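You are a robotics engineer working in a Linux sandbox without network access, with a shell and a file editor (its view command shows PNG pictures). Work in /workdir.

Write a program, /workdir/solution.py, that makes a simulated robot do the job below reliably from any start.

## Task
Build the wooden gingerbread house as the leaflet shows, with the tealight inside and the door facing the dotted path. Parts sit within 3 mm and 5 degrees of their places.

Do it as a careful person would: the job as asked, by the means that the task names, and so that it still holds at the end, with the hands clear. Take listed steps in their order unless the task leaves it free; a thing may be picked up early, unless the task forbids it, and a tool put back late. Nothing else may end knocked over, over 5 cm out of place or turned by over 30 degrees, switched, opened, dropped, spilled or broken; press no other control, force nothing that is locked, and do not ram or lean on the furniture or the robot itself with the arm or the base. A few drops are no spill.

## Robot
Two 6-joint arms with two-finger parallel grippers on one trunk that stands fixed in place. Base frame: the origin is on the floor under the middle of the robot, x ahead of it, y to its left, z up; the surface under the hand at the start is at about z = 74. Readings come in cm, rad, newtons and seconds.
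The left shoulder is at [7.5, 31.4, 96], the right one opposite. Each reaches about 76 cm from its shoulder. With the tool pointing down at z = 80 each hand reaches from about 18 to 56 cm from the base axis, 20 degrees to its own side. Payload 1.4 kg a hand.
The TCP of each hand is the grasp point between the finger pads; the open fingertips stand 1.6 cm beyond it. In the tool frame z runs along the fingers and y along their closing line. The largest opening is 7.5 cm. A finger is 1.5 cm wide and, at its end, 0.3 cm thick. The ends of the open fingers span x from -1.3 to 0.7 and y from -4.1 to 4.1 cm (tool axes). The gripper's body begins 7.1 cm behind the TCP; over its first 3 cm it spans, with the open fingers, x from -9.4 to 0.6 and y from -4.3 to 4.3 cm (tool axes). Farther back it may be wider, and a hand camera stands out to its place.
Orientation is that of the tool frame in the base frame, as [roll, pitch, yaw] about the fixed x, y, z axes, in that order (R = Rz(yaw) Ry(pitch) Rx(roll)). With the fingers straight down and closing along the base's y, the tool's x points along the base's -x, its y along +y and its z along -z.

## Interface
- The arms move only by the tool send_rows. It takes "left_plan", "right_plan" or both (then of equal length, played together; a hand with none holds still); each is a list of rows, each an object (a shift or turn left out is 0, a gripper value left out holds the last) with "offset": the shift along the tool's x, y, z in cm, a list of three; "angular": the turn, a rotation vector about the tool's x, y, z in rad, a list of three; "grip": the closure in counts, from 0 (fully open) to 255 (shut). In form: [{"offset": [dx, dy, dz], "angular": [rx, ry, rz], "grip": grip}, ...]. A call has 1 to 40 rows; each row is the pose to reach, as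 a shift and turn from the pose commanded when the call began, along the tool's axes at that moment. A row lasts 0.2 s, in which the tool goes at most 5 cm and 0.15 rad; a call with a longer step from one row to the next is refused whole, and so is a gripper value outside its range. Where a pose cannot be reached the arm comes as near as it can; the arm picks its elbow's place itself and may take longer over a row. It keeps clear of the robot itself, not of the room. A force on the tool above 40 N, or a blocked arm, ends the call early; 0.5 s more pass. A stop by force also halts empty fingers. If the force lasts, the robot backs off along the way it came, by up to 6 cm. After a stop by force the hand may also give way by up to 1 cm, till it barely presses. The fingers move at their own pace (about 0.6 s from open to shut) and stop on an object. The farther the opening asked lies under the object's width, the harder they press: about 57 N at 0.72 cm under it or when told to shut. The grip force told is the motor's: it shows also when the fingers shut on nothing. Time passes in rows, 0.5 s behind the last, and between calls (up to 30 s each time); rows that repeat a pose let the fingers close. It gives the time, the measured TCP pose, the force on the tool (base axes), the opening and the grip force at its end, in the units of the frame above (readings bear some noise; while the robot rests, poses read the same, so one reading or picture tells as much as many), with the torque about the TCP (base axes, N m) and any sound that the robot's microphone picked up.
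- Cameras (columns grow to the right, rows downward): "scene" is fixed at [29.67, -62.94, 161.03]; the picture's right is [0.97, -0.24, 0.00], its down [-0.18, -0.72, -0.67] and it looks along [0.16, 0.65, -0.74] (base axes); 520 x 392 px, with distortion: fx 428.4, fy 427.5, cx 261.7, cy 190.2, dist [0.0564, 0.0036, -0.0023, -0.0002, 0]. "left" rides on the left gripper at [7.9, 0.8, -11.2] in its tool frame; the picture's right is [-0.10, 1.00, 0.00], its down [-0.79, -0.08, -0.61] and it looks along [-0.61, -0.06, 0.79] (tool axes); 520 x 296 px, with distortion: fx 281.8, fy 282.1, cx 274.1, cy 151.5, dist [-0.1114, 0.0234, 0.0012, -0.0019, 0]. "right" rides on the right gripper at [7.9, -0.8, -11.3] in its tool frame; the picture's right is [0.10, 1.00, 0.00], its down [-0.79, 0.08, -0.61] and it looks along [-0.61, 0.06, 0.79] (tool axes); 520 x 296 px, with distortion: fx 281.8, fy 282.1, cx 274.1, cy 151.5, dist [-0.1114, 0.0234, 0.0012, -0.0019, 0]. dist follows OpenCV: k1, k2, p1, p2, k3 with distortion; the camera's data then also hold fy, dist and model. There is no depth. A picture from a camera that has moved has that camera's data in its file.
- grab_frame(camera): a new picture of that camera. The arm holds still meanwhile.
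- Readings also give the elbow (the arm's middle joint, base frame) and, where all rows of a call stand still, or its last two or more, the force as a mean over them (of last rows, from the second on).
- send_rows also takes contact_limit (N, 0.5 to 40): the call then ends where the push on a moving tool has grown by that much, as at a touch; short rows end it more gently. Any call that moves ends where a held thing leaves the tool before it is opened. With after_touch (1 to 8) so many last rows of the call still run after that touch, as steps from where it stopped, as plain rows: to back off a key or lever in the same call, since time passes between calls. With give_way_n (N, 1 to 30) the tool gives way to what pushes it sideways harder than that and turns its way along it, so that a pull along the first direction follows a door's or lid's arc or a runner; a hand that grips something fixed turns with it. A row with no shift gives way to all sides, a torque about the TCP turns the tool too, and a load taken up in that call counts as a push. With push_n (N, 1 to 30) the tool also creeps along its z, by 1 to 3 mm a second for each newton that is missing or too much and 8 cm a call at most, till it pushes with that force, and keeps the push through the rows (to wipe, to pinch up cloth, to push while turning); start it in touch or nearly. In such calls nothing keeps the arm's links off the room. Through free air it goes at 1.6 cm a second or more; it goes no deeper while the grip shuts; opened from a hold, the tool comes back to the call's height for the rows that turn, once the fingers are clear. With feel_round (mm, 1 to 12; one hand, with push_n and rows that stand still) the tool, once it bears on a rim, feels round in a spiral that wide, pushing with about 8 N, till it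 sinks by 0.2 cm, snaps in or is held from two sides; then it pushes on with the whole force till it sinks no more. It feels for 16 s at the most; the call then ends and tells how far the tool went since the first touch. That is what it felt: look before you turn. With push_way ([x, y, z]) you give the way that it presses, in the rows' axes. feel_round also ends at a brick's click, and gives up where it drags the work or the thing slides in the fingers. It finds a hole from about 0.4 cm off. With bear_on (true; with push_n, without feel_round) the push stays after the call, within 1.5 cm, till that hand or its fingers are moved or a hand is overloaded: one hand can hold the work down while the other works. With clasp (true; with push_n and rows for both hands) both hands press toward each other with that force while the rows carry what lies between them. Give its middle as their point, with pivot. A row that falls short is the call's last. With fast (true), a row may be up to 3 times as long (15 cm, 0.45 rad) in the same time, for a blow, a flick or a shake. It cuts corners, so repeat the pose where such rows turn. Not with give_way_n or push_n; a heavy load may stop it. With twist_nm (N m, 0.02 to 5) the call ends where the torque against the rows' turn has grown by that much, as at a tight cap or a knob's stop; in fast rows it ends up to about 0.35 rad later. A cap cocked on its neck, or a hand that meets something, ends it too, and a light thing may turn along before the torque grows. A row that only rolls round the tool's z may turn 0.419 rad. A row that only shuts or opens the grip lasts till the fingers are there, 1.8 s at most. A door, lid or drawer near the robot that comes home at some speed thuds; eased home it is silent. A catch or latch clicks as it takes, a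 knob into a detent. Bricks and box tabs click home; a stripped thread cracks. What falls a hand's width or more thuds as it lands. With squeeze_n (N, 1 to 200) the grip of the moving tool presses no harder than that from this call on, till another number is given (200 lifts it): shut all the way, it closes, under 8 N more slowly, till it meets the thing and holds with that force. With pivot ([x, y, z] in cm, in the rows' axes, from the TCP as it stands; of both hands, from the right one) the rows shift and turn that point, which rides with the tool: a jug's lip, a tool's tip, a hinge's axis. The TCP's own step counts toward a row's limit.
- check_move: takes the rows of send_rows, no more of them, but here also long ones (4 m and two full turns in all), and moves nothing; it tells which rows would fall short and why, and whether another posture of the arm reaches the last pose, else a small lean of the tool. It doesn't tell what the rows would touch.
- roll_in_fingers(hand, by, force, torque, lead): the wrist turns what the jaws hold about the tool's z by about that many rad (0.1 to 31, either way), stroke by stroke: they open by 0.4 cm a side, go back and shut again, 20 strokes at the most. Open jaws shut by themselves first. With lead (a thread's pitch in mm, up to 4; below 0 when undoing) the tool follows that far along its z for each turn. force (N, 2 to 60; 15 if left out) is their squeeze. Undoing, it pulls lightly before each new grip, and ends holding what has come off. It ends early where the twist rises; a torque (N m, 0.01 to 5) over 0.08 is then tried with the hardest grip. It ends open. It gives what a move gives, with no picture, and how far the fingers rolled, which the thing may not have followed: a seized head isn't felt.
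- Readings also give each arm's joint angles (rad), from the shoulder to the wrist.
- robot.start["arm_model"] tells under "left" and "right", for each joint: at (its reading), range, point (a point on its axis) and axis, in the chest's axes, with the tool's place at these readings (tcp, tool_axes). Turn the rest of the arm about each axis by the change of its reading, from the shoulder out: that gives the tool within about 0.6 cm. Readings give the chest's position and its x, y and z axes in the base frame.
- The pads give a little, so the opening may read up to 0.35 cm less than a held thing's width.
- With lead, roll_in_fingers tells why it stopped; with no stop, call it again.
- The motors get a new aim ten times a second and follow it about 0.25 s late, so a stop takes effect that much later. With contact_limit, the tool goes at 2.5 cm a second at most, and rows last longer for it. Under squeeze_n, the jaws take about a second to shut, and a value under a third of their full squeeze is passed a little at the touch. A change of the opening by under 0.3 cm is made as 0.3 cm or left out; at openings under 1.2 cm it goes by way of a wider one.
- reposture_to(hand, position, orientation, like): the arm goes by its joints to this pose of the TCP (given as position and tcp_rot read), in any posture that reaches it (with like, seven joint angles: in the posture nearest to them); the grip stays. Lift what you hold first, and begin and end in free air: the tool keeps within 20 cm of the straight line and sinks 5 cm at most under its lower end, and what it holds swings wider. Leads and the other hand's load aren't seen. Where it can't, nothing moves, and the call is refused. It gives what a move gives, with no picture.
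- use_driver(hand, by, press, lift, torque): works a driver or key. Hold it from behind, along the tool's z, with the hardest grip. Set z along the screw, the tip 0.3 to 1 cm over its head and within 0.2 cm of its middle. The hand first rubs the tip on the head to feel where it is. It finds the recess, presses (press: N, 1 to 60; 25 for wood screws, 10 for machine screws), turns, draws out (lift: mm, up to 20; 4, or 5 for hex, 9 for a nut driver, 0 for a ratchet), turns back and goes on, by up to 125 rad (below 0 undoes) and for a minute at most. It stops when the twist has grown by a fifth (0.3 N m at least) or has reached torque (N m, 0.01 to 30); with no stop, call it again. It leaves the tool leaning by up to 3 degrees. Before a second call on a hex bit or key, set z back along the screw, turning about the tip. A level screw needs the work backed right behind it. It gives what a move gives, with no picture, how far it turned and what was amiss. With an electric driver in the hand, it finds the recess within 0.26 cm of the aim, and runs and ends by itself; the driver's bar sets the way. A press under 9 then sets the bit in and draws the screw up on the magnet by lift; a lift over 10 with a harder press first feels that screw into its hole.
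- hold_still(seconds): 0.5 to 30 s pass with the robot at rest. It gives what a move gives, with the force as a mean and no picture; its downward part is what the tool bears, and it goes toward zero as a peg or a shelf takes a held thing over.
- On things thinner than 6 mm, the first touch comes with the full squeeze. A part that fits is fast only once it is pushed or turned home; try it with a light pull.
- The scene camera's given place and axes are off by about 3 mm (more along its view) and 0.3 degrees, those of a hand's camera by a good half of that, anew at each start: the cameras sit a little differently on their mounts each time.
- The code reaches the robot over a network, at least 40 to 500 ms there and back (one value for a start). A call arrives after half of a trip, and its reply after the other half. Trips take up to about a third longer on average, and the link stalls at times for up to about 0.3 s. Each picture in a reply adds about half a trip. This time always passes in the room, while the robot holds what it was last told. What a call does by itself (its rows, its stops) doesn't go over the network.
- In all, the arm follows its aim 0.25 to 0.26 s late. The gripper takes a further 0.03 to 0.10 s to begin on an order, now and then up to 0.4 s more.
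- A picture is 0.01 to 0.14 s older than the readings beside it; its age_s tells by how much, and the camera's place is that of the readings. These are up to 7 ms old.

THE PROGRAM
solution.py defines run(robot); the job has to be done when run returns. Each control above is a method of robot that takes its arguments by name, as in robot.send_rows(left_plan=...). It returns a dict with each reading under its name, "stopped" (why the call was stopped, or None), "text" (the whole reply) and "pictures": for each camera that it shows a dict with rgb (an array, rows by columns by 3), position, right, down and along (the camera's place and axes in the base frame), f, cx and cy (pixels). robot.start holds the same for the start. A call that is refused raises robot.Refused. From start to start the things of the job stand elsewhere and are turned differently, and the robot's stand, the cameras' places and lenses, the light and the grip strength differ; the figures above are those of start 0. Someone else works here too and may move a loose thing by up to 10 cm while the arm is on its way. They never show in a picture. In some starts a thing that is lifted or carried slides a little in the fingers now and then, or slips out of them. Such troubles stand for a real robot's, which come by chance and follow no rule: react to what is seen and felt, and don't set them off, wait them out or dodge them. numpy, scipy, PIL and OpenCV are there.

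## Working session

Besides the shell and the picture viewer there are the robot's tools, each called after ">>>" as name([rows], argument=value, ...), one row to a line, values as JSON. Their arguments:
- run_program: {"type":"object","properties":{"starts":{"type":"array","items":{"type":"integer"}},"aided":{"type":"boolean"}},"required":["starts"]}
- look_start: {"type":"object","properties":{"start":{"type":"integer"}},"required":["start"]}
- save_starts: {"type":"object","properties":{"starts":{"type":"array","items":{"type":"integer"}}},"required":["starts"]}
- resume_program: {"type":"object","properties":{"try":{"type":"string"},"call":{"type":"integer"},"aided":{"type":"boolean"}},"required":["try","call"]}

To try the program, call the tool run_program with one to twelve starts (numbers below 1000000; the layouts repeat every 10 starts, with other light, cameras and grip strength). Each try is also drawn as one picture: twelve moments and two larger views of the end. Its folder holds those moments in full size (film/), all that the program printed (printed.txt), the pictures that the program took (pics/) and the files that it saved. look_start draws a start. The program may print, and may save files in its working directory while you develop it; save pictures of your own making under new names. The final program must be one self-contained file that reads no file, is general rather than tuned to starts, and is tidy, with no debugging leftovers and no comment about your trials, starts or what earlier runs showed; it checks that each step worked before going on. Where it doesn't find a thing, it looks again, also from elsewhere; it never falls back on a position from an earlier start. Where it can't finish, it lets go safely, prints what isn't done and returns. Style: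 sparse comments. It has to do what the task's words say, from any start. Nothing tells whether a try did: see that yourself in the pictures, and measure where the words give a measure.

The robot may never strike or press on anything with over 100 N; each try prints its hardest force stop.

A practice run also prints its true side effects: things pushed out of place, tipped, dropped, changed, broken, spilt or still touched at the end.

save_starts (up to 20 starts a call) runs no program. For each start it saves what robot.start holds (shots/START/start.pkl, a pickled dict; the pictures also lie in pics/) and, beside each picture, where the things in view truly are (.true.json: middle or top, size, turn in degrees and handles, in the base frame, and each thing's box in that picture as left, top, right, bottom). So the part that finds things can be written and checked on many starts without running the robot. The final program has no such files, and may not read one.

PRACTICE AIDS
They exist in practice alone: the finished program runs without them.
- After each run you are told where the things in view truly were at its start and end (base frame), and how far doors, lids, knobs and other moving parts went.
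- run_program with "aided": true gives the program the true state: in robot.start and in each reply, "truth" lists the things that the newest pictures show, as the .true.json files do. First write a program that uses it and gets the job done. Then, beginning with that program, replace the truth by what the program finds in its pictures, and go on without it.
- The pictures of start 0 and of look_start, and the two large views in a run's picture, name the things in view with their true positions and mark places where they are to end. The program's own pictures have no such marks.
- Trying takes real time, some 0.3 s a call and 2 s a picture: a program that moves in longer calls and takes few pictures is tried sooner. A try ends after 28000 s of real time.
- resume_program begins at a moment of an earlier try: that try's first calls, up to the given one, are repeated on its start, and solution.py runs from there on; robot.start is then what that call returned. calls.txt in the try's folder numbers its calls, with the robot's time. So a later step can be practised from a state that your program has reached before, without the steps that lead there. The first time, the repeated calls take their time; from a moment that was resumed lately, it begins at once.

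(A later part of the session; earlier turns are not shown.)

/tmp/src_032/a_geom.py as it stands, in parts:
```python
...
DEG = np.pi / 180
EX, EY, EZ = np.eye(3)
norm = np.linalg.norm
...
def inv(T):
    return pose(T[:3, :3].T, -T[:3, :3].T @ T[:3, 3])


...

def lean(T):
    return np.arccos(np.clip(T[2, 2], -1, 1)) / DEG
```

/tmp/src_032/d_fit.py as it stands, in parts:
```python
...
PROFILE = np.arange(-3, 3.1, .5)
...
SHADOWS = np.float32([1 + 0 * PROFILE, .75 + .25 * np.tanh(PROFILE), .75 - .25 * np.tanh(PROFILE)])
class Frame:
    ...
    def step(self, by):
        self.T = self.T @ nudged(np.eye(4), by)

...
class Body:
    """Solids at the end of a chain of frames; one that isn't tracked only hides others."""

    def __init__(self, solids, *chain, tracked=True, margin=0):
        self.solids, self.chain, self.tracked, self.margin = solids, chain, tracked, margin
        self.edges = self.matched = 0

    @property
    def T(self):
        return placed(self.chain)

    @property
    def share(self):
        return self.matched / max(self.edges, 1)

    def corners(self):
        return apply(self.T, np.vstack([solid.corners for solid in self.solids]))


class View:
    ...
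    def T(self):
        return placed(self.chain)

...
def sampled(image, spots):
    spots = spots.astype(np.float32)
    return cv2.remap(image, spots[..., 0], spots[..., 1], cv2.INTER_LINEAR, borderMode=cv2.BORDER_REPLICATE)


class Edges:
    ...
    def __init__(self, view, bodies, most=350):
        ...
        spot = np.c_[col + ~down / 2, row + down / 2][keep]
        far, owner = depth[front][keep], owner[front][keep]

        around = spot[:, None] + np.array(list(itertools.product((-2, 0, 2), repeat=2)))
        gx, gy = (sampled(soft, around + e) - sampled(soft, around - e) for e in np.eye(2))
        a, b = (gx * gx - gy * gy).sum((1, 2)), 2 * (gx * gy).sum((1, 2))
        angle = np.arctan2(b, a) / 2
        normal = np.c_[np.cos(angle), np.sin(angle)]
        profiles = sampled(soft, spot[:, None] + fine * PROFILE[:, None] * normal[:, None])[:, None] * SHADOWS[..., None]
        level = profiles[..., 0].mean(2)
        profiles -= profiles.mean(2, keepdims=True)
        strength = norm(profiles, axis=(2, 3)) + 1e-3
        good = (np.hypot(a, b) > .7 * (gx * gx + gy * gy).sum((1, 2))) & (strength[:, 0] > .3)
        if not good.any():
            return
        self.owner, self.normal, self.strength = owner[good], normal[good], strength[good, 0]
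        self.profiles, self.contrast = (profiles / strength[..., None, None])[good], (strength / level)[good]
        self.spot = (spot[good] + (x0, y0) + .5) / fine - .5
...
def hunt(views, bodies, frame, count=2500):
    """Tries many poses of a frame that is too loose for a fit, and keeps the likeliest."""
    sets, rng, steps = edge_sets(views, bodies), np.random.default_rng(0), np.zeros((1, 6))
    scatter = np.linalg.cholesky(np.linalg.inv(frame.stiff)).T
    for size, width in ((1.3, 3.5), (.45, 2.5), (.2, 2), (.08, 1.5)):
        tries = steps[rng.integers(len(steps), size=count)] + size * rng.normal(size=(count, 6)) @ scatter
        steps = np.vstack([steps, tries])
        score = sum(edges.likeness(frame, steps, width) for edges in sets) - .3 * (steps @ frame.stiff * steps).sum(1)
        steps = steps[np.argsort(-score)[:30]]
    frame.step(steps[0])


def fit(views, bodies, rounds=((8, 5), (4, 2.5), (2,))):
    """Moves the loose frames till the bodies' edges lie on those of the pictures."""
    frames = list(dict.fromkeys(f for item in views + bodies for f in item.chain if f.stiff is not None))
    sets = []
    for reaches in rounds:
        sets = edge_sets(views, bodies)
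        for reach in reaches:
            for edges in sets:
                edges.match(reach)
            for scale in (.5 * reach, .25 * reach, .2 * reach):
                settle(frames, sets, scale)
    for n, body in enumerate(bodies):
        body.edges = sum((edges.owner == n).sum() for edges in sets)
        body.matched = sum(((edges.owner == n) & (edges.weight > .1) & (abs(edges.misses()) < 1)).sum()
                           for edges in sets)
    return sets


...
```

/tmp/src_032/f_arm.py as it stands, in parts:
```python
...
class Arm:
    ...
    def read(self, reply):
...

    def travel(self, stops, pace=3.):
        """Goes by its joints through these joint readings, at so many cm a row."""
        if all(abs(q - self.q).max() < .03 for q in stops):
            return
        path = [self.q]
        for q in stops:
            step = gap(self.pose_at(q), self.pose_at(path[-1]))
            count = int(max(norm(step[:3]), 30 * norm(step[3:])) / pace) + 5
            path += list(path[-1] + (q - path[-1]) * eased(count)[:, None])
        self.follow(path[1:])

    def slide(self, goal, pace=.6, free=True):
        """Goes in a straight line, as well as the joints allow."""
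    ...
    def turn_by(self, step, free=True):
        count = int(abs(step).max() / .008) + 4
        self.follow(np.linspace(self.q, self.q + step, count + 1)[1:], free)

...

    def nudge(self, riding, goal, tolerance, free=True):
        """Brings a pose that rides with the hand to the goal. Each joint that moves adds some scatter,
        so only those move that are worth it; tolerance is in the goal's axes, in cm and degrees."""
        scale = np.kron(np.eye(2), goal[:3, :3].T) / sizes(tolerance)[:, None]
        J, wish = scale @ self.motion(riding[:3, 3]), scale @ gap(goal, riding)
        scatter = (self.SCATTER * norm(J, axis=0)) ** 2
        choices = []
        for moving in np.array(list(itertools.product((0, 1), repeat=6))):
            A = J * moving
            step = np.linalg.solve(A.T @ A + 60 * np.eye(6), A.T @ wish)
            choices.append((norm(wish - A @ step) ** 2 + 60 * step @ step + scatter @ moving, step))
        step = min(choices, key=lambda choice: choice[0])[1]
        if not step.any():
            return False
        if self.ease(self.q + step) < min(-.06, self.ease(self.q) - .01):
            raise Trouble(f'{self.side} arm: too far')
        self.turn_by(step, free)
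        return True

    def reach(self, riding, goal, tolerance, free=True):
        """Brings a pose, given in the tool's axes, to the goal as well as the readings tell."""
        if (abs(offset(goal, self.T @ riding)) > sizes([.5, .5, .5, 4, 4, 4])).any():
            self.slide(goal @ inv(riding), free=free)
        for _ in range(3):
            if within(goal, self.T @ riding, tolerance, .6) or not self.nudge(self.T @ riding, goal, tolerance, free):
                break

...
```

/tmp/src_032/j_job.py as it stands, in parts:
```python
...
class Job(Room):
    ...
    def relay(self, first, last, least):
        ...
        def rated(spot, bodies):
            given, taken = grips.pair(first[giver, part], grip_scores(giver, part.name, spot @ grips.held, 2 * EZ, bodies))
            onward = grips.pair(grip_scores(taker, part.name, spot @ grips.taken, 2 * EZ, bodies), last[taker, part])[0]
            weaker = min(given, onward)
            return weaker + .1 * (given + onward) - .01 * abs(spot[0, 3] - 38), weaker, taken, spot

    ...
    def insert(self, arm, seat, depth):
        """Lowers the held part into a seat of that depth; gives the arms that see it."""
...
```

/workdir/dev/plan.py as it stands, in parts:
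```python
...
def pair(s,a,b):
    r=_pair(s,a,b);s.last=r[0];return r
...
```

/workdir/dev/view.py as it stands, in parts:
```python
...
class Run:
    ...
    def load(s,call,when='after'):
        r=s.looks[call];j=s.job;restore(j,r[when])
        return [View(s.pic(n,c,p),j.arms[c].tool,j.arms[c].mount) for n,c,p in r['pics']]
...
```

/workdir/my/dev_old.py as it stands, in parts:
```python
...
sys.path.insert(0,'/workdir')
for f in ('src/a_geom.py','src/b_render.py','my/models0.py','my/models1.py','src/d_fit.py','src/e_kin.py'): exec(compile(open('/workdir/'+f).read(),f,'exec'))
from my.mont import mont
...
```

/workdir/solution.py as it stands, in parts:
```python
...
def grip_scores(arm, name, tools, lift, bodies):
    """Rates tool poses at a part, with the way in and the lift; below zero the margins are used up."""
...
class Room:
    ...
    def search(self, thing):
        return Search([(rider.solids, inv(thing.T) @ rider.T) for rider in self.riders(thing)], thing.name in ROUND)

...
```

```bash
cd /workdir && grep -n "= fit(\|\.share\|free=\|pace=" src/*.py; cat > /tmp/e.py <<'EOF'
from dev.sub import sub
sub('a_geom.py',("""

def lean(T):
    return np.arccos(np.clip(T[2, 2], -1, 1)) / DEG
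""",""))
sub('d_fit.py',("""    @property
    def share(self):
        return self.matched / max(self.edges, 1)

""",""),
("""        profiles = sampled(soft, spot[:, None] + fine * PROFILE[:, None] * normal[:, None])[:, None] * SHADOWS[..., None]
""","""        across = spot[:, None] + fine * PROFILE[:, None] * normal[:, None]
        profiles = sampled(soft, across)[:, None] * SHADOWS[..., None]
"""),
("""    sets = []
    for reaches in rounds:""","""    for reaches in rounds:"""),
("""                           for edges in sets)
    return sets
""","""                           for edges in sets)
"""))
sub('f_arm.py',
("""    def travel(self, stops, pace=3.):
        \"\"\"Goes by its joints through these joint readings, at so many cm a row.\"\"\"""","""    def travel(self, stops):
        \"\"\"Goes by its joints through these joint readings.\"\"\""""),
("count = int(max(norm(step[:3]), 30 * norm(step[3:])) / pace) + 5","count = int(max(norm(step[:3]), 30 * norm(step[3:])) / 3) + 5"),
("def nudge(self, riding, goal, tolerance, free=True):","def nudge(self, riding, goal, tolerance):"),
("        self.turn_by(step, free)\n","        self.turn_by(step)\n"),
("def reach(self, riding, goal, tolerance, free=True):","def reach(self, riding, goal, tolerance):"),
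("self.slide(goal @ inv(riding), free=free)","self.slide(goal @ inv(riding))"),
("self.nudge(self.T @ riding, goal, tolerance, free)","self.nudge(self.T @ riding, goal, tolerance)"))
sub('j_job.py',
("""            given, taken = grips.pair(first[giver, part], grip_scores(giver, part.name, spot @ grips.held, 2 * EZ, bodies))
            onward = grips.pair(grip_scores(taker, part.name, spot @ grips.taken, 2 * EZ, bodies), last[taker, part])[0]
""","""            laying = grip_scores(giver, part.name, spot @ grips.held, 2 * EZ, bodies)
            taking = grip_scores(taker, part.name, spot @ grips.taken, 2 * EZ, bodies)
            given, taken = grips.pair(first[giver, part], laying)
            onward = grips.pair(taking, last[taker, part])[0]
"""))
EOF
python -c "import sys;sys.path.insert(0,'/workdir');exec(open('/tmp/e.py').read())" && python dev/build.py && awk 'length>120 {print FILENAME": "FNR": "$0}' solution.py; wc -l solution.py; python -m pyflakes solution.py 2>&1 | head; sed -n 300,315p src/j_job.py; (time timeout 500 python dev/plan.py 'range(0,2)') 2>&1 | tail -30
```

```text
src/f_arm.py:176:    def follow(self, path, free=True):
src/f_arm.py:190:    def travel(self, stops, pace=3.):
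src/f_arm.py:201:    def slide(self, goal, pace=.6, free=True):
src/f_arm.py:225:    def turn_by(self, step, free=True):
src/f_arm.py:236:    def nudge(self, riding, goal, tolerance, free=True):
src/f_arm.py:255:    def reach(self, riding, goal, tolerance, free=True):
src/f_arm.py:258:            self.slide(goal @ inv(riding), free=free)
src/f_arm.py:266:            self.slide(way_out, pace=.5, free=False)
src/j_job.py:290:        arm.slide(shift(z=TABLE - part.T[2, 3] - .25) @ arm.T, pace=.3, free=False)
src/j_job.py:351:                arm.turn_by((height - depth + .5) * arm.dip(part.T[:3, 3], down)[0], free=False)
src/j_job.py:355:                arm.slide(seat() @ shift(z=height - stride) @ inv(part.T) @ arm.T, pace=.4, free=False)
1842 solution.py
python3.13: No module named pyflakes
        part = arm.held
        if part.name not in WALLS:
            return self.set_down(arm, part.origin)
        self.minded = self.holder
        self.face(arm, self.holder.T @ part.origin, 3 * EZ)
        self.insert(arm, lambda: self.holder.T @ part.origin, 1.4)
        part.put(self.holder.frame, IN_HOLDER, part.origin)
        arm.release()

    def seat(self, name, place):
        """A place on the base, as the parts that carry it really stand."""
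        under = {'roof panel': WALLS[1:], 'ridge bar': WALLS[1:], 'chimney': ['ridge bar']}.get(name, ())
        carriers, step = self.all(*under), np.zeros(6)
        if carriers:
            points = np.array([(place[0, 3], thing.home[1, 3], place[2, 3]) for thing in carriers])
            real = np.array([apply(thing.frame.T @ inv(thing.home), point) for thing, point in zip(carriers, points)])
0 ok   dy  0 b[52  0] h[62 28] teR siL0.4 siL wiL doL roR ~ roL riR chR laL fiL
1 ok   dy 10 b[53 14] h[58 42] teL siL wiL doL roR roL riL0.2 chR laL fiL

real	0m33.414s
user	0m57.211s
sys	0m0.456s
```

```bash
cd /workdir && cat > /tmp/t.py <<'EOF'
import ast,builtins,symtable,re
src=open('/workdir/solution.py').read()
top=symtable.symtable(src,'s','exec')
g={s.get_name() for s in top.get_symbols() if s.is_assigned() or s.is_imported() or s.is_namespace()}
used=set()
def walk(t):
    for s in t.get_symbols():
        if s.is_referenced() and (s.is_global() or t is top): used.add(s.get_name())
    for c in t.get_children(): walk(c)
walk(top)
print('undefined',used-g-set(dir(builtins)))
print('unused globals',g-used)
tree=ast.parse(src)
attrs={n.attr for n in ast.walk(tree) if isinstance(n,ast.Attribute) and isinstance(n.ctx,ast.Load)}
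for c in ast.walk(tree):
    if isinstance(c,ast.ClassDef):
        for f in c.body:
            if isinstance(f,ast.FunctionDef) and f.name not in attrs and not f.name.startswith('__'): print('unused method',c.name,f.name)
print('stored only',{n.attr for n in ast.walk(tree) if isinstance(n,ast.Attribute) and isinstance(n.ctx,ast.Store)}-attrs)
print([l for l in src.splitlines() if re.search(r'\bopen\(|print\(|truth|pickle',l)])
EOF
python /tmp/t.py; cp solution.py /tmp/final_033.py
```

```text
undefined set()
unused globals {'finger_shape', 'run'}
stored only set()
["        print(f'Stopped: {trouble}. Not in place:', ', '.join(step[0] for step in STEPS[len(job.built):]))"]
```

>>> run_program(starts=[220,221,222,223,224,225,226,227,228,229])

```text
start 220: the program ran to its end; ended at 1432 s after 698 calls; force stops 0; side effects: none; picture: runs/033_start220/film.png
truly, at the start (base frame, cm): snowy house base middle [57.7, 2.3, 77.8], turned -84.0 degrees; door gable middle [59.1, 37.8, 81.0], turned -82.0 degrees; window gable middle [60.6, 26.3, 81.0], turned -82.0 degrees; side wall middle [54.3, 37.2, 77.9], turned -82.0 degrees; side wall middle [55.8, 25.7, 77.9], turned -82.0 degrees; roof panel middle [51.6, -17.4, 75.2], turned -88.0 degrees; roof panel middle [51.2, -29.5, 75.2], turned -91.0 degrees; ridge bar middle [67.7, -18.0, 75.2], turned -12.0 degrees; chimney middle [62.7, -34.8, 75.6], turned -100.0 degrees; battery tealight middle [42.5, 11.2, 75.8], turned -111.0 degrees; wooden fir middle [36.4, 19.5, 77.1], turned -61.0 degrees; wooden fir middle [44.5, 29.1, 77.1], turned -108.0 degrees; striped lamp post middle [49.1, 35.8, 77.1], turned -84.0 degrees; slotted wall holder middle [57.5, 31.8, 75.1], turned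 -82.0 degrees
truly, at the end (base frame, cm): snowy house base middle [57.7, 2.3, 77.8], turned -84.0 degrees; door gable middle [55.5, 2.1, 81.8], turned -84.0 degrees; side wall middle [59.9, 7.1, 78.7], turned 6.0 degrees; roof panel middle [60.0, 6.9, 84.2], turned 96.0 degrees; roof panel middle [60.9, -1.8, 84.2], turned -84.0 degrees; ridge bar middle [60.3, 2.6, 87.6], turned 96.0 degrees; chimney middle [60.4, 2.6, 89.1], turned -12.0 degrees; wooden fir middle [51.3, -5.5, 78.7], turned -67.0 degrees; wooden fir middle [49.8, 8.6, 78.7], turned -75.0 degrees; striped lamp post middle [49.1, 4.5, 78.7], turned -152.0 degrees

start 221: the program ran to its end; ended at 1297 s after 626 calls; force stops 0; side effects: none; picture: runs/033_start221/film.png
truly, at the start (base frame, cm): snowy house base middle [52.3, 2.9, 77.8], turned -96.0 degrees; door gable middle [58.1, 33.5, 81.0], turned -90.0 degrees; window gable middle [58.0, 21.9, 81.0], turned -90.0 degrees; side wall middle [53.3, 33.6, 77.9], turned -90.0 degrees; side wall middle [53.2, 22.0, 77.9], turned -90.0 degrees; roof panel middle [50.8, -14.7, 75.2], turned -93.0 degrees; roof panel middle [42.7, -31.0, 75.2], turned -110.0 degrees; ridge bar middle [63.0, -18.5, 75.2], turned 3.0 degrees; chimney middle [56.5, -30.3, 75.6], turned -103.0 degrees; battery tealight middle [36.0, 15.1, 75.8], turned -97.0 degrees; wooden fir middle [38.9, 21.1, 77.1], turned -107.0 degrees; wooden fir middle [36.9, 30.1, 77.1], turned -119.0 degrees; striped lamp post middle [47.2, 35.9, 77.1], turned -85.0 degrees
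truly, at the end (base frame, cm): snowy house base middle [52.3, 2.9, 77.8], turned -96.0 degrees; door gable middle [50.1, 3.2, 81.8], turned -97.0 degrees; window gable middle [60.0, 2.1, 81.8], turned -97.0 degrees; side wall middle [55.6, 7.1, 78.7], turned -7.0 degrees; roof panel middle [55.5, 7.0, 84.2], turned 83.0 degrees; roof panel middle [54.4, -1.7, 84.2], turned -97.0 degrees; ridge bar middle [55.2, 2.7, 87.6], turned 83.0 degrees; chimney middle [55.2, 2.7, 89.1], turned 37.0 degrees; wooden fir middle [46.0, 10.8, 78.7], turned -172.0 degrees; wooden fir middle [44.4, -3.3, 78.7], turned -140.0 degrees; striped lamp post middle [44.5, 6.8, 78.7], turned 162.0 degrees

start 222: the program ran to its end; ended at 1236 s after 606 calls; force stops 0; side effects: none; picture: runs/033_start222/film.png
truly, at the start (base frame, cm): snowy house base middle [49.2, 2.3, 77.8], turned -100.0 degrees; door gable middle [59.1, 33.8, 81.0], turned -80.0 degrees; window gable middle [61.2, 22.4, 81.0], turned -80.0 degrees; side wall middle [54.4, 33.0, 77.9], turned -80.0 degrees; side wall middle [56.5, 21.6, 77.9], turned -80.0 degrees; roof panel middle [45.3, -15.3, 75.2], turned -91.0 degrees; roof panel middle [45.9, -31.0, 75.2], turned -79.0 degrees; ridge bar middle [59.2, -18.1, 75.2], turned -22.0 degrees; chimney middle [71.6, -30.7, 75.6], turned -102.0 degrees; battery tealight middle [47.0, 17.5, 75.8], turned -90.0 degrees; wooden fir middle [43.5, 23.9, 77.1], turned -68.0 degrees; wooden fir middle [43.1, 30.4, 77.1], turned -84.0 degrees; striped lamp post middle [47.7, 36.3, 77.1], turned -67.0 degrees
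truly, at the end (base frame, cm): snowy house base middle [49.3, 2.3, 77.8], turned -100.0 degrees; door gable middle [47.0, 2.7, 81.8], turned -100.0 degrees; window gable middle [56.9, 1.0, 81.8], turned -100.0 degrees; side wall middle [52.7, 6.2, 78.7], turned -10.0 degrees; side wall middle [51.2, -2.7, 78.7], turned -10.0 degrees; roof panel middle [52.7, 6.2, 84.2], turned 80.0 degrees; roof panel middle [51.1, -2.4, 84.2], turned -100.0 degrees; ridge bar middle [52.1, 1.7, 87.6], turned 80.0 degrees; chimney middle [52.1, 1.7, 89.1], turned -21.0 degrees; wooden fir middle [43.5, 10.5, 78.7], turned -36.0 degrees; wooden fir middle [41.0, -3.4, 78.7], turned -143.0 degrees; striped lamp post middle [41.7, 6.7, 78.7], turned -143.0 degrees

start 223: the program ran to its end; ended at 1394 s after 622 calls; force stops 0; side effects: none; picture: runs/033_start223/film.png
truly, at the start (base frame, cm): snowy house base middle [50.6, 2.1, 77.8], turned -86.0 degrees; door gable middle [63.8, 31.9, 81.0], turned -93.0 degrees; window gable middle [63.2, 20.3, 81.0], turned -93.0 degrees; side wall middle [59.0, 32.2, 77.9], turned -93.0 degrees; side wall middle [58.4, 20.6, 77.9], turned -93.0 degrees; roof panel middle [47.4, -16.3, 75.2], turned -84.0 degrees; roof panel middle [47.0, -31.9, 75.2], turned -81.0 degrees; ridge bar middle [67.1, -14.1, 75.2], turned 16.0 degrees; chimney middle [57.7, -33.7, 75.6], turned -82.0 degrees; battery tealight middle [35.6, 12.3, 75.8], turned -95.0 degrees; wooden fir middle [37.5, 22.6, 77.1], turned -112.0 degrees; wooden fir middle [36.4, 29.9, 77.1], turned -114.0 degrees; striped lamp post middle [49.9, 39.3, 77.1], turned -108.0 degrees; slotted wall holder middle [61.1, 26.2, 75.1], turned -93.0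 degrees
truly, at the end (base frame, cm): snowy house base middle [50.6, 2.1, 77.8], turned -86.0 degrees; door gable middle [48.4, 1.9, 81.8], turned -86.0 degrees; window gable middle [58.3, 2.7, 81.8], turned -86.0 degrees; side wall middle [53.0, 6.8, 78.7], turned -176.0 degrees; side wall middle [53.7, -2.2, 78.7], turned 4.0 degrees; roof panel middle [53.7, -2.1, 84.2], turned -86.0 degrees; roof panel middle [52.9, 6.7, 84.2], turned 94.0 degrees; ridge bar middle [53.5, 2.2, 87.6], turned 94.0 degrees; chimney middle [53.5, 2.2, 89.1], turned 25.0 degrees; wooden fir middle [44.0, -5.5, 78.7], turned -131.0 degrees; wooden fir middle [42.9, 8.6, 78.7], turned -82.0 degrees; striped lamp post middle [42.1, 4.5, 78.7], turned -154.0 degrees

start 224: the program ran to its end; ended at 1579 s after 700 calls; force stops 0; side effects: none; picture: runs/033_start224/film.png
truly, at the start (base frame, cm): snowy house base middle [57.1, 3.1, 77.8], turned -85.0 degrees; door gable middle [59.7, 34.1, 81.0], turned -80.0 degrees; window gable middle [61.8, 22.7, 81.0], turned -80.0 degrees; side wall middle [55.0, 33.3, 77.9], turned -80.0 degrees; side wall middle [57.1, 21.9, 77.9], turned -80.0 degrees; roof panel middle [44.4, -17.3, 75.2], turned -93.0 degrees; roof panel middle [45.6, -31.8, 75.2], turned -70.0 degrees; ridge bar middle [65.2, -17.5, 75.2], turned -15.0 degrees; chimney middle [73.3, -18.6, 75.6], turned -84.0 degrees; battery tealight middle [44.4, 18.9, 75.8], turned -110.0 degrees; wooden fir middle [35.1, 18.6, 77.1], turned -126.0 degrees; wooden fir middle [38.4, 26.6, 77.1], turned -71.0 degrees; striped lamp post middle [48.2, 41.4, 77.1], turned -101.0 degrees; slotted wall holder middle [58.4, 28.0, 75.1], turned -80.0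 degrees
truly, at the end (base frame, cm): snowy house base middle [57.1, 3.1, 77.8], turned -85.0 degrees; door gable middle [54.9, 2.9, 81.8], turned -85.0 degrees; window gable middle [64.9, 3.8, 81.8], turned -85.0 degrees; side wall middle [59.5, 7.8, 78.7], turned 5.0 degrees; roof panel middle [59.6, 7.7, 84.2], turned 95.0 degrees; roof panel middle [60.2, -1.1, 84.2], turned -85.0 degrees; ridge bar middle [59.8, 3.3, 87.6], turned 95.0 degrees; chimney middle [59.7, 3.3, 89.1], turned -60.0 degrees; wooden fir middle [50.7, -4.6, 78.7], turned -112.0 degrees; wooden fir middle [49.4, 9.5, 78.7], turned -23.0 degrees; striped lamp post middle [48.7, 5.3, 78.7], turned -46.0 degrees

start 225: the program ran to its end; ended at 1293 s after 614 calls; force stops 0; side effects: none; picture: runs/033_start225/film.png
truly, at the start (base frame, cm): snowy house base middle [50.4, 3.5, 77.8], turned -92.0 degrees; door gable middle [63.1, 33.5, 81.0], turned -82.0 degrees; window gable middle [64.7, 22.0, 81.0], turned -82.0 degrees; side wall middle [58.3, 32.9, 77.9], turned -82.0 degrees; side wall middle [59.9, 21.4, 77.9], turned -82.0 degrees; roof panel middle [44.0, -14.6, 75.2], turned -89.0 degrees; roof panel middle [40.3, -27.1, 75.2], turned -87.0 degrees; ridge bar middle [61.5, -17.3, 75.2], turned -38.0 degrees; chimney middle [65.0, -33.6, 75.6], turned -63.0 degrees; battery tealight middle [45.2, 17.7, 75.8], turned -84.0 degrees; wooden fir middle [49.0, 23.5, 77.1], turned -59.0 degrees; wooden fir middle [35.5, 26.7, 77.1], turned -113.0 degrees; striped lamp post middle [47.9, 28.9, 77.1], turned -69.0 degrees
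truly, at the end (base frame, cm): snowy house base middle [50.4, 3.5, 77.8], turned -92.0 degrees; door gable middle [48.1, 3.5, 81.8], turned -92.0 degrees; window gable middle [58.1, 3.3, 81.8], turned -92.0 degrees; side wall middle [53.2, 7.9, 78.7], turned -2.0 degrees; roof panel middle [53.3, 7.8, 84.2], turned 89.0 degrees; roof panel middle [53.0, -1.0, 84.2], turned -91.0 degrees; ridge bar middle [53.2, 3.6, 87.6], turned -91.0 degrees; chimney middle [53.3, 3.6, 89.1], turned 28.0 degrees; wooden fir middle [43.4, 10.8, 78.7], turned -107.0 degrees; wooden fir middle [43.0, -3.4, 78.7], turned -138.0 degrees; striped lamp post middle [42.2, 6.7, 78.7], turned -19.0 degrees

start 226: the program ran to its end; ended at 1300 s after 590 calls; force stops 0; side effects: none; picture: runs/033_start226/film.png
truly, at the start (base frame, cm): snowy house base middle [54.8, 3.2, 77.8], turned -90.0 degrees; door gable middle [60.4, 34.4, 81.0], turned -85.0 degrees; window gable middle [61.4, 22.8, 81.0], turned -85.0 degrees; side wall middle [55.6, 33.9, 77.9], turned -85.0 degrees; side wall middle [56.7, 22.4, 77.9], turned -85.0 degrees; roof panel middle [45.7, -15.6, 75.2], turned -71.0 degrees; roof panel middle [43.3, -29.5, 75.2], turned -99.0 degrees; ridge bar middle [63.3, -20.0, 75.2], turned 12.0 degrees; chimney middle [73.3, -25.9, 75.6], turned -58.0 degrees; battery tealight middle [38.3, 11.2, 75.8], turned -59.0 degrees; wooden fir middle [40.2, 19.3, 77.1], turned -96.0 degrees; wooden fir middle [40.6, 32.8, 77.1], turned -110.0 degrees; striped lamp post middle [47.3, 29.3, 77.1], turned -117.0 degrees; slotted wall holder middle [58.5, 28.4, 75.1], turned -85.0 degrees
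truly, at the end (base frame, cm): snowy house base middle [54.8, 3.2, 77.8], turned -90.0 degrees; door gable middle [52.6, 3.2, 81.8], turned -90.0 degrees; side wall middle [57.6, 7.7, 78.7], turned -1.0 degrees; roof panel middle [57.6, 7.6, 84.2], turned 90.0 degrees; roof panel middle [57.6, -1.2, 84.2], turned -90.0 degrees; ridge bar middle [57.4, 3.2, 87.6], turned 89.0 degrees; chimney middle [57.4, 3.2, 89.1], turned -11.0 degrees; wooden fir middle [47.6, -3.8, 78.7], turned -110.0 degrees; wooden fir middle [47.7, 10.4, 78.7], turned 141.0 degrees; striped lamp post middle [46.6, 6.3, 78.7], turned 144.0 degrees

start 227: the program ran to its end; ended at 1578 s after 713 calls; force stops 0; side effects: none; picture: runs/033_start227/film.png
truly, at the start (base frame, cm): snowy house base middle [49.0, 0.3, 77.8], turned -91.0 degrees; door gable middle [60.8, 30.7, 81.0], turned -98.0 degrees; window gable middle [59.2, 19.2, 81.0], turned -98.0 degrees; side wall middle [56.1, 31.4, 77.9], turned -98.0 degrees; side wall middle [54.5, 19.9, 77.9], turned -98.0 degrees; roof panel middle [47.8, -17.0, 75.2], turned -95.0 degrees; roof panel middle [44.9, -29.8, 75.2], turned -95.0 degrees; ridge bar middle [63.0, -18.6, 75.2], turned -14.0 degrees; chimney middle [71.7, -29.1, 75.6], turned -73.0 degrees; battery tealight middle [45.6, 14.9, 75.8], turned -112.0 degrees; wooden fir middle [40.4, 22.2, 77.1], turned -53.0 degrees; wooden fir middle [47.7, 25.4, 77.1], turned -65.0 degrees; striped lamp post middle [37.5, 28.2, 77.1], turned -89.0 degrees; slotted wall holder middle [57.6, 25.3, 75.1], turned -98.0 degrees
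truly, at the end (base frame, cm): snowy house base middle [49.1, 0.3, 77.8], turned -91.0 degrees; door gable middle [46.8, 0.4, 81.8], turned -91.0 degrees; roof panel middle [51.9, 4.6, 84.2], turned 88.0 degrees; roof panel middle [51.7, -4.1, 84.2], turned -92.0 degrees; ridge bar middle [52.0, 0.2, 87.6], turned -92.0 degrees; chimney middle [52.0, 0.3, 89.1], turned -2.0 degrees; wooden fir middle [42.9, 29.2, 75.3], turned -111.0 degrees; wooden fir middle [41.7, -6.6, 78.7], turned -26.0 degrees
Stopped: the fir is not to be seen. Not in place: fir

start 228: the program ran to its end; ended at 1432 s after 625 calls; force stops 0; side effects: none; picture: runs/033_start228/film.png
truly, at the start (base frame, cm): snowy house base middle [49.3, 12.8, 77.8], turned -85.0 degrees; door gable middle [60.4, 43.9, 81.0], turned -68.0 degrees; window gable middle [64.8, 33.2, 81.0], turned -68.0 degrees; side wall middle [55.9, 42.1, 77.9], turned -68.0 degrees; side wall middle [60.4, 31.4, 77.9], turned -68.0 degrees; roof panel middle [46.3, -7.2, 75.2], turned -85.0 degrees; roof panel middle [50.1, -22.0, 75.2], turned -72.0 degrees; ridge bar middle [63.3, -6.4, 75.2], turned -13.0 degrees; chimney middle [64.5, -19.8, 75.6], turned -93.0 degrees; battery tealight middle [48.0, 29.2, 75.8], turned -120.0 degrees; wooden fir middle [39.5, 27.4, 77.1], turned -95.0 degrees; wooden fir middle [42.4, 38.7, 77.1], turned -58.0 degrees; striped lamp post middle [47.7, 42.5, 77.1], turned -54.0 degrees; slotted wall holder middle [60.4, 37.6, 75.1], turned -68.0 degrees
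truly, at the end (base frame, cm): snowy house base middle [49.3, 12.8, 77.8], turned -85.0 degrees; door gable middle [47.1, 12.7, 81.8], turned -85.0 degrees; side wall middle [51.7, 17.5, 78.7], turned 5.0 degrees; roof panel middle [52.3, 8.7, 84.2], turned -85.0 degrees; roof panel middle [51.6, 17.4, 84.2], turned 95.0 degrees; ridge bar middle [52.0, 13.0, 87.6], turned -85.0 degrees; chimney middle [52.0, 13.0, 89.1], turned -29.0 degrees; wooden fir middle [42.8, 5.2, 78.7], turned -26.0 degrees; wooden fir middle [41.6, 19.3, 78.7], turned -40.0 degrees; striped lamp post middle [40.8, 15.1, 78.7], turned 10.0 degrees

start 229: the program ran to its end; ended at 1353 s after 701 calls; force stops 0; side effects: none; picture: runs/033_start229/film.png
truly, at the start (base frame, cm): snowy house base middle [57.6, 2.3, 77.8], turned -100.0 degrees; door gable middle [61.1, 33.4, 81.0], turned -102.0 degrees; window gable middle [58.7, 22.1, 81.0], turned -102.0 degrees; side wall middle [56.4, 34.4, 77.9], turned -102.0 degrees; side wall middle [54.0, 23.1, 77.9], turned -102.0 degrees; roof panel middle [50.4, -16.6, 75.2], turned -100.0 degrees; roof panel middle [42.3, -30.3, 75.2], turned -89.0 degrees; ridge bar middle [61.8, -18.5, 75.2], turned -10.0 degrees; chimney middle [54.3, -30.1, 75.6], turned -79.0 degrees; battery tealight middle [43.1, 18.4, 75.8], turned -104.0 degrees; wooden fir middle [40.3, 24.7, 77.1], turned -83.0 degrees; wooden fir middle [42.0, 29.9, 77.1], turned -93.0 degrees; striped lamp post middle [46.1, 34.9, 77.1], turned -123.0 degrees
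truly, at the end (base frame, cm): snowy house base middle [57.6, 2.3, 77.8], turned -100.0 degrees; door gable middle [55.4, 2.7, 81.8], turned -100.0 degrees; window gable middle [65.3, 1.0, 81.8], turned -100.0 degrees; side wall middle [61.0, 6.3, 78.7], turned 170.0 degrees; roof panel middle [61.1, 6.2, 84.2], turned 80.0 degrees; roof panel middle [59.5, -2.5, 84.2], turned -100.0 degrees; ridge bar middle [60.5, 2.0, 87.6], turned 80.0 degrees; chimney middle [60.6, 2.0, 89.1], turned -68.0 degrees; wooden fir middle [51.8, 10.5, 78.7], turned -52.0 degrees; wooden fir middle [49.4, -3.4, 78.7], turned -16.0 degrees; striped lamp post middle [50.0, 6.7, 78.7], turned -119.0 degrees
```

View /workdir/runs/033_start227/film.png

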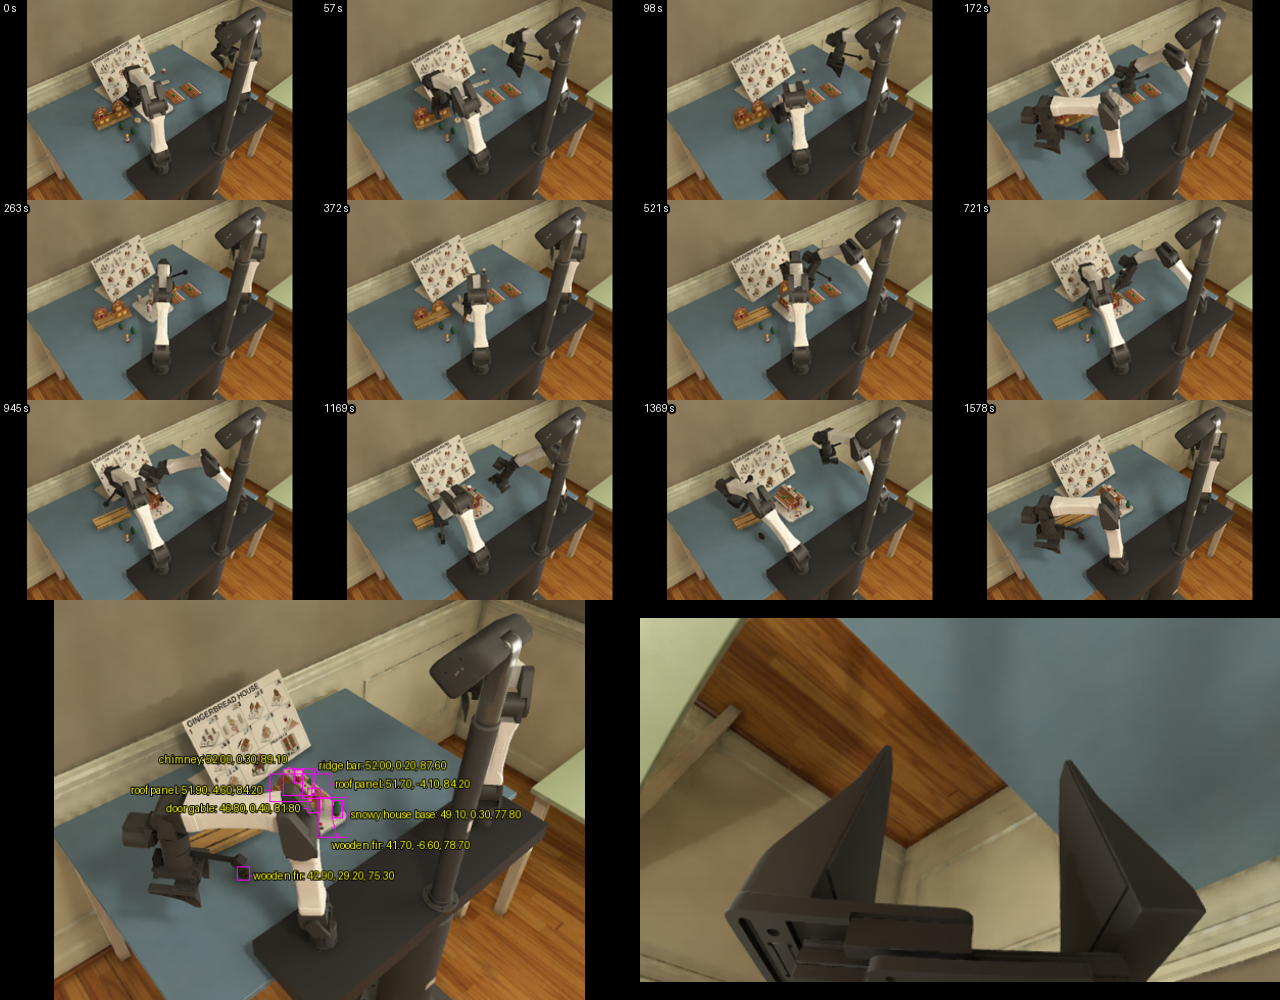

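```bash
cd /workdir; ls runs/033_start227 runs/033_start227/film; ls runs/033_start227/pics | wc -l; cat runs/033_start227/printed.txt; head -5 runs/033_start227/calls.txt | cut -c1-300; grep -n -i "thud\|sound\|left the\|stop" runs/033_start2*/calls.txt | cut -c1-250 | head -20
```

```text
runs/033_start227:
calls.txt
film
film.png
pics
printed.txt
solution.py

runs/033_start227/film:
00_0s.png
01_57s.png
02_98s.png
03_172s.png
04_263s.png
05_372s.png
06_521s.png
07_721s.png
08_945s.png
09_1169s.png
10_1369s.png
11_1578s.png
630
Stopped: the fir is not to be seen. Not in place: fir
1 0.8 s reposture_to
2 1.5 s reposture_to
3 4.9 s send_rows
4 4.9 s grab_frame
5 11.7 s send_rows
```

```bash
cd /workdir && awk '$2>1080' runs/033_start227/calls.txt | awk '{printf "%s:%s:%s ", $1,$2,substr($4,1,1)}'; echo; ls runs/033_start227/pics | tail -150 | grep png | tr '\n' ' '; cat runs/033_start227/pics/$(ls runs/033_start227/pics | grep json | tail -1)
```

```text
531:1088.2:s 532:1088.3:g 533:1095.7:s 534:1099.8:s 535:1101.3:s 536:1110.5:s 537:1110.6:g 538:1110.7:g 539:1113.9:s 540:1117.1:s 541:1117.2:g 542:1117.3:g 543:1121.3:s 544:1121.4:g 545:1121.5:g 546:1124.2:s 547:1125.0:s 548:1125.1:g 549:1125.2:g 550:1128.4:s 551:1128.5:g 552:1128.6:g 553:1131.5:s 554:1134.6:s 555:1134.7:g 556:1134.8:g 557:1137.5:s 558:1143.5:s 559:1143.6:g 560:1147.6:s 561:1147.6:g 562:1151.5:s 563:1153.9:s 564:1154.0:g 565:1157.5:s 566:1159.9:s 567:1162.1:s 568:1164.3:s 569:1164.3:g 570:1166.4:s 571:1169.1:s 572:1169.2:g 573:1177.5:s 574:1184.0:s 575:1184.1:g 576:1189.2:s 577:1197.6:s 578:1197.7:g 579:1197.8:g 580:1201.3:s 581:1203.8:s 582:1206.0:s 583:1206.1:g 584:1206.2:g 585:1210.0:s 586:1212.1:s 587:1214.3:s 588:1214.4:g 589:1214.5:g 590:1218.0:s 591:1220.2:s 592:1222.4:s 593:1222.4:g 594:1222.5:g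 595:1226.2:s 596:1228.7:s 597:1228.8:g 598:1228.9:g 599:1233.0:s 600:1233.0:g 601:1233.1:g 602:1236.9:s 603:1237.0:g 604:1237.0:g 605:1239.9:s 606:1243.3:s 607:1243.3:g 608:1243.5:g 609:1245.9:s 610:1253.6:s 611:1253.6:g 612:1262.9:s 613:1263.0:g 614:1267.3:s 615:1267.3:g 616:1275.0:s 617:1275.1:g 618:1280.3:s 619:1280.3:g 620:1285.6:s 621:1285.7:g 622:1289.9:s 623:1290.0:g 624:1296.1:s 625:1296.1:g 626:1301.0:s 627:1301.0:g 628:1304.5:s 629:1304.5:g 630:1312.9:s 631:1313.0:g 632:1322.0:s 633:1323.0:s 634:1323.0:g 635:1327.9:s 636:1328.0:g 637:1336.3:s 638:1336.4:g 639:1345.2:s 640:1345.2:g 641:1352.1:s 642:1352.1:g 643:1360.2:s 644:1360.2:g 645:1369.5:s 646:1371.0:s 647:1371.1:g 648:1376.0:s 649:1376.0:g 650:1384.3:s 651:1384.4:g 652:1391.1:s 653:1391.2:g 654:1396.0:s 655:1396.1:g 656:1399.6:s 657:1399.6:g 658:1403.9:s 659:1404.0:g 660:1412.7:s 661:1412.8:g 662:1418.0:s 663:1418.1:g 664:1424.7:s 665:1424.8:g 666:1429.7:s 667:1429.8:g 668:1438.2:s 669:1438.3:g 670:1441.9:s 671:1441.9:g 672:1450.9:s 673:1451.0:g 674:1459.9:s 675:1460.0:g 676:1465.6:s 677:1470.4:s 678:1470.5:g 679:1475.6:s 680:1475.7:g 681:1479.6:s 682:1479.6:g 683:1485.3:s 684:1485.4:g 685:1492.2:s 686:1492.3:g 687:1497.4:s 688:1497.5:g 689:1501.6:s 690:1501.7:g 691:1507.9:s 692:1508.0:g 693:1512.7:s 694:1512.7:g 695:1521.3:s 696:1521.3:g 697:1526.9:s 698:1526.9:g 699:1530.8:s 700:1530.8:g 701:1536.7:s 702:1536.8:g 703:1541.0:s 704:1541.0:g 705:1546.7:s 706:1554.3:s 707:1554.3:g 708:1559.2:s 709:1559.3:g 710:1568.3:s 711:1570.2:s 712:1570.3:g 713:1578.2:s 
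603_left.png 604_right.png 607_left.png 608_right.png 611_left.png 613_left.png 616_left.png 621_left.png 625_left.png 628_left.png 631_left.png 632_right.png 636_left.png 637_right.png 641_left.png 642_right.png 646_left.png 647_right.png 650_left.png 651_right.png 654_left.png 655_right.png 657_left.png 658_right.png 661_left.png 662_right.png 665_left.png 667_left.png 669_left.png 671_left.png 673_left.png 675_right.png 677_right.png 679_left.png 682_left.png 684_left.png 686_left.png 689_right.png 691_right.png 693_right.png 695_left.png 697_left.png 699_left.png 703_left.png 705_right.png 707_right.png 709_right.png 711_left.png 713_left.png 715_left.png 717_left.png 719_left.png 721_right.png 723_right.png 725_left.png 728_left.png 730_left.png 732_left.png 735_right.png 737_right.png 739_right.png 741_left.png 743_left.png 745_left.png 747_left.png 749_right.png 751_right.png 754_right.png 756_left.png 758_left.png 760_left.png 762_left.png 765_right.png 767_right.png 770_right.png {"position": [60.29, -48.07, 106.09], "right": [-0.9107, -0.3451, -0.2271], "down": [-0.4082, 0.8359, 0.367], "along": [0.0632, 0.4268, -0.9021], "f": 281.8, "cx": 274.1, "cy": 151.5, "fy": 282.1, "dist": [-0.1114, 0.0234, 0.0012, -0.0019, 0], "model": "radial", "age_s": 0.044}
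```

```bash
cd /workdir && cat > /tmp/t.py <<'EOF'
import cv2,numpy as np,glob,os
fs=sorted(glob.glob('/workdir/runs/033_start227/pics/*_left.png'))
fs=[f for f in fs if 607<=int(os.path.basename(f)[:3])<=695]
fs=[f for f in fs if not 630<int(os.path.basename(f)[:3])<657]
ims=[]
for f in fs[:20]:
    im=cv2.resize(cv2.imread(f),(390,222)); cv2.putText(im,os.path.basename(f)[:3],(3,15),0,.5,(0,255,255),1); ims.append(im)
while len(ims)%4: ims.append(0*ims[0])
cv2.imwrite('/tmp/m.png',np.vstack([np.hstack(ims[i:i+4]) for i in range(0,len(ims),4)]))
EOF
python /tmp/t.py
```

```text
(no output)
```

View /tmp/m.png

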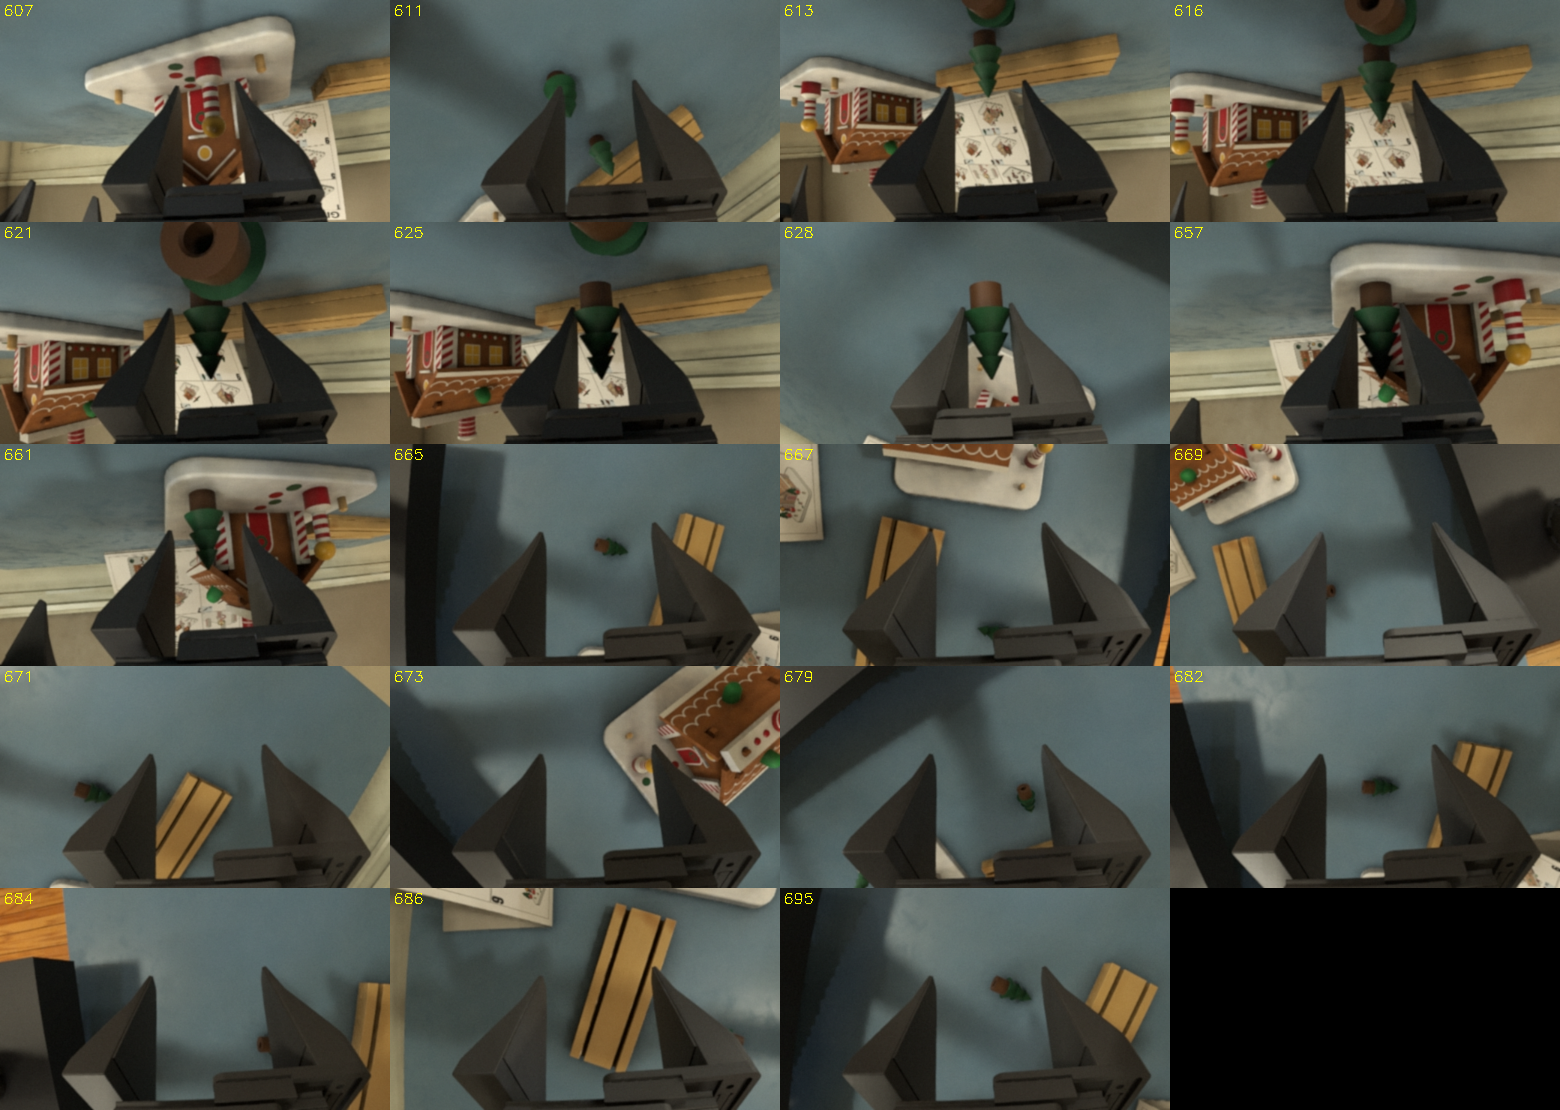

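```bash
cd /workdir && cat dev/view.py | head -40; cat > /tmp/t.py <<'EOF'
import cv2,numpy as np,glob,os,json
fs=sorted(glob.glob('/workdir/runs/033_start227/pics/*_left.png'))
fs=[f for f in fs if 545<=int(os.path.basename(f)[:3])<=575]+[f for f in fs if int(os.path.basename(f)[:3]) in (611,613,616)]
ims=[]
for f in fs:
    j=json.load(open(f[:-3]+'json')); print(os.path.basename(f),j['position'],j['along'])
    im=cv2.imread(f); cv2.putText(im,os.path.basename(f)[:3],(3,15),0,.5,(0,255,255),1); ims.append(im)
while len(ims)%3: ims.append(0*ims[0])
cv2.imwrite('/tmp/m.png',np.vstack([np.hstack(ims[i:i+3]) for i in range(0,len(ims),3)]))
EOF
python /tmp/t.py
```

```text
import sys,os,pickle,glob
os.environ.setdefault('OMP_NUM_THREADS','1')
sys.path.insert(0,'/workdir')
from my.dev import *
_h=open('/workdir/dev/hook.py').read()
exec(_h[_h.index('ARM_KEYS ='):_h.index('def wrap(')])
class Run:
    def __init__(s,name):
        s.dir=glob.glob(f'/workdir/runs/{name}*')[0] if not name.startswith('/') else name;s.recs=[]
        with open(s.dir+'/snaps.pkl','rb') as f:
            try:
                while 1:s.recs.append(pickle.load(f))
            except EOFError:pass
        s.looks={r['call']:r for r in s.recs if r['kind']=='look'}
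        s.start=[r for r in s.recs if 'start' in r][0]['start']
        class R:
            start=s.start
            class Refused(Exception):pass
            def reposture_to(x,**k):return s.start
        s.job=Job(R())
    def pic(s,n,c,p):
        if not hasattr(s,'files'):
            fs=sorted((f for f in glob.glob(s.dir+'/pics/*.png') if int(os.path.basename(f).split('_')[0])),key=lambda f:int(os.path.basename(f).split('_')[0]))
            off=0
            ns=[int(l.split()[0]) for l in open(s.dir+'/calls.txt') if 'grab_frame' in l][-len(fs):];s.files=dict(zip(ns,fs))
            if len(ns)!=len(fs):print('pictures',len(ns),len(fs))
        f=s.files[n];assert c in f[-10:]
        return dict(p,rgb=cv2.imread(f)[:,:,::-1])
    def load(s,call,when='after'):
        r=s.looks[call];j=s.job;restore(j,r[when])
        return [View(s.pic(n,c,p),j.arms[c].tool,j.arms[c].mount) for n,c,p in r['pics']]
    def show(s,calls,out='/tmp/v.png',k=2,when='after',dots=False,cols=2,crop=None,refit=False):
        ims=[];lab=[]
        for c in calls:
            vs=s.load(c,'before' if refit else when)
            if refit: s.job.study(vs)
            B=s.job.bodies()
            for v,(n,cam,p) in zip(vs,s.looks[c]['pics']):
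                sets=None
                if dots:
550_left.png [51.84, 29.21, 94.0] [-0.0031, -0.9582, -0.2862]
553_left.png [51.84, 29.21, 94.0] [-0.0031, -0.9582, -0.2862]
556_left.png [51.84, 29.22, 94.0] [-0.0031, -0.9582, -0.2863]
559_left.png [51.84, 29.22, 94.01] [-0.0031, -0.9582, -0.2863]
563_left.png [51.84, 29.21, 94.01] [-0.0031, -0.9582, -0.2864]
567_left.png [26.51, 8.16, 93.45] [0.2946, 0.5811, -0.7587]
569_left.png [25.45, 14.43, 85.11] [0.6556, 0.7124, -0.2503]
574_left.png [26.74, 16.47, 82.11] [0.6723, 0.7027, -0.233]
611_left.png [28.15, 36.97, 93.5] [0.5917, -0.2965, -0.7496]
613_left.png [31.33, 34.86, 83.89] [0.8467, -0.5086, -0.1561]
616_left.png [33.55, 33.62, 81.41] [0.8456, -0.5091, -0.1608]
```

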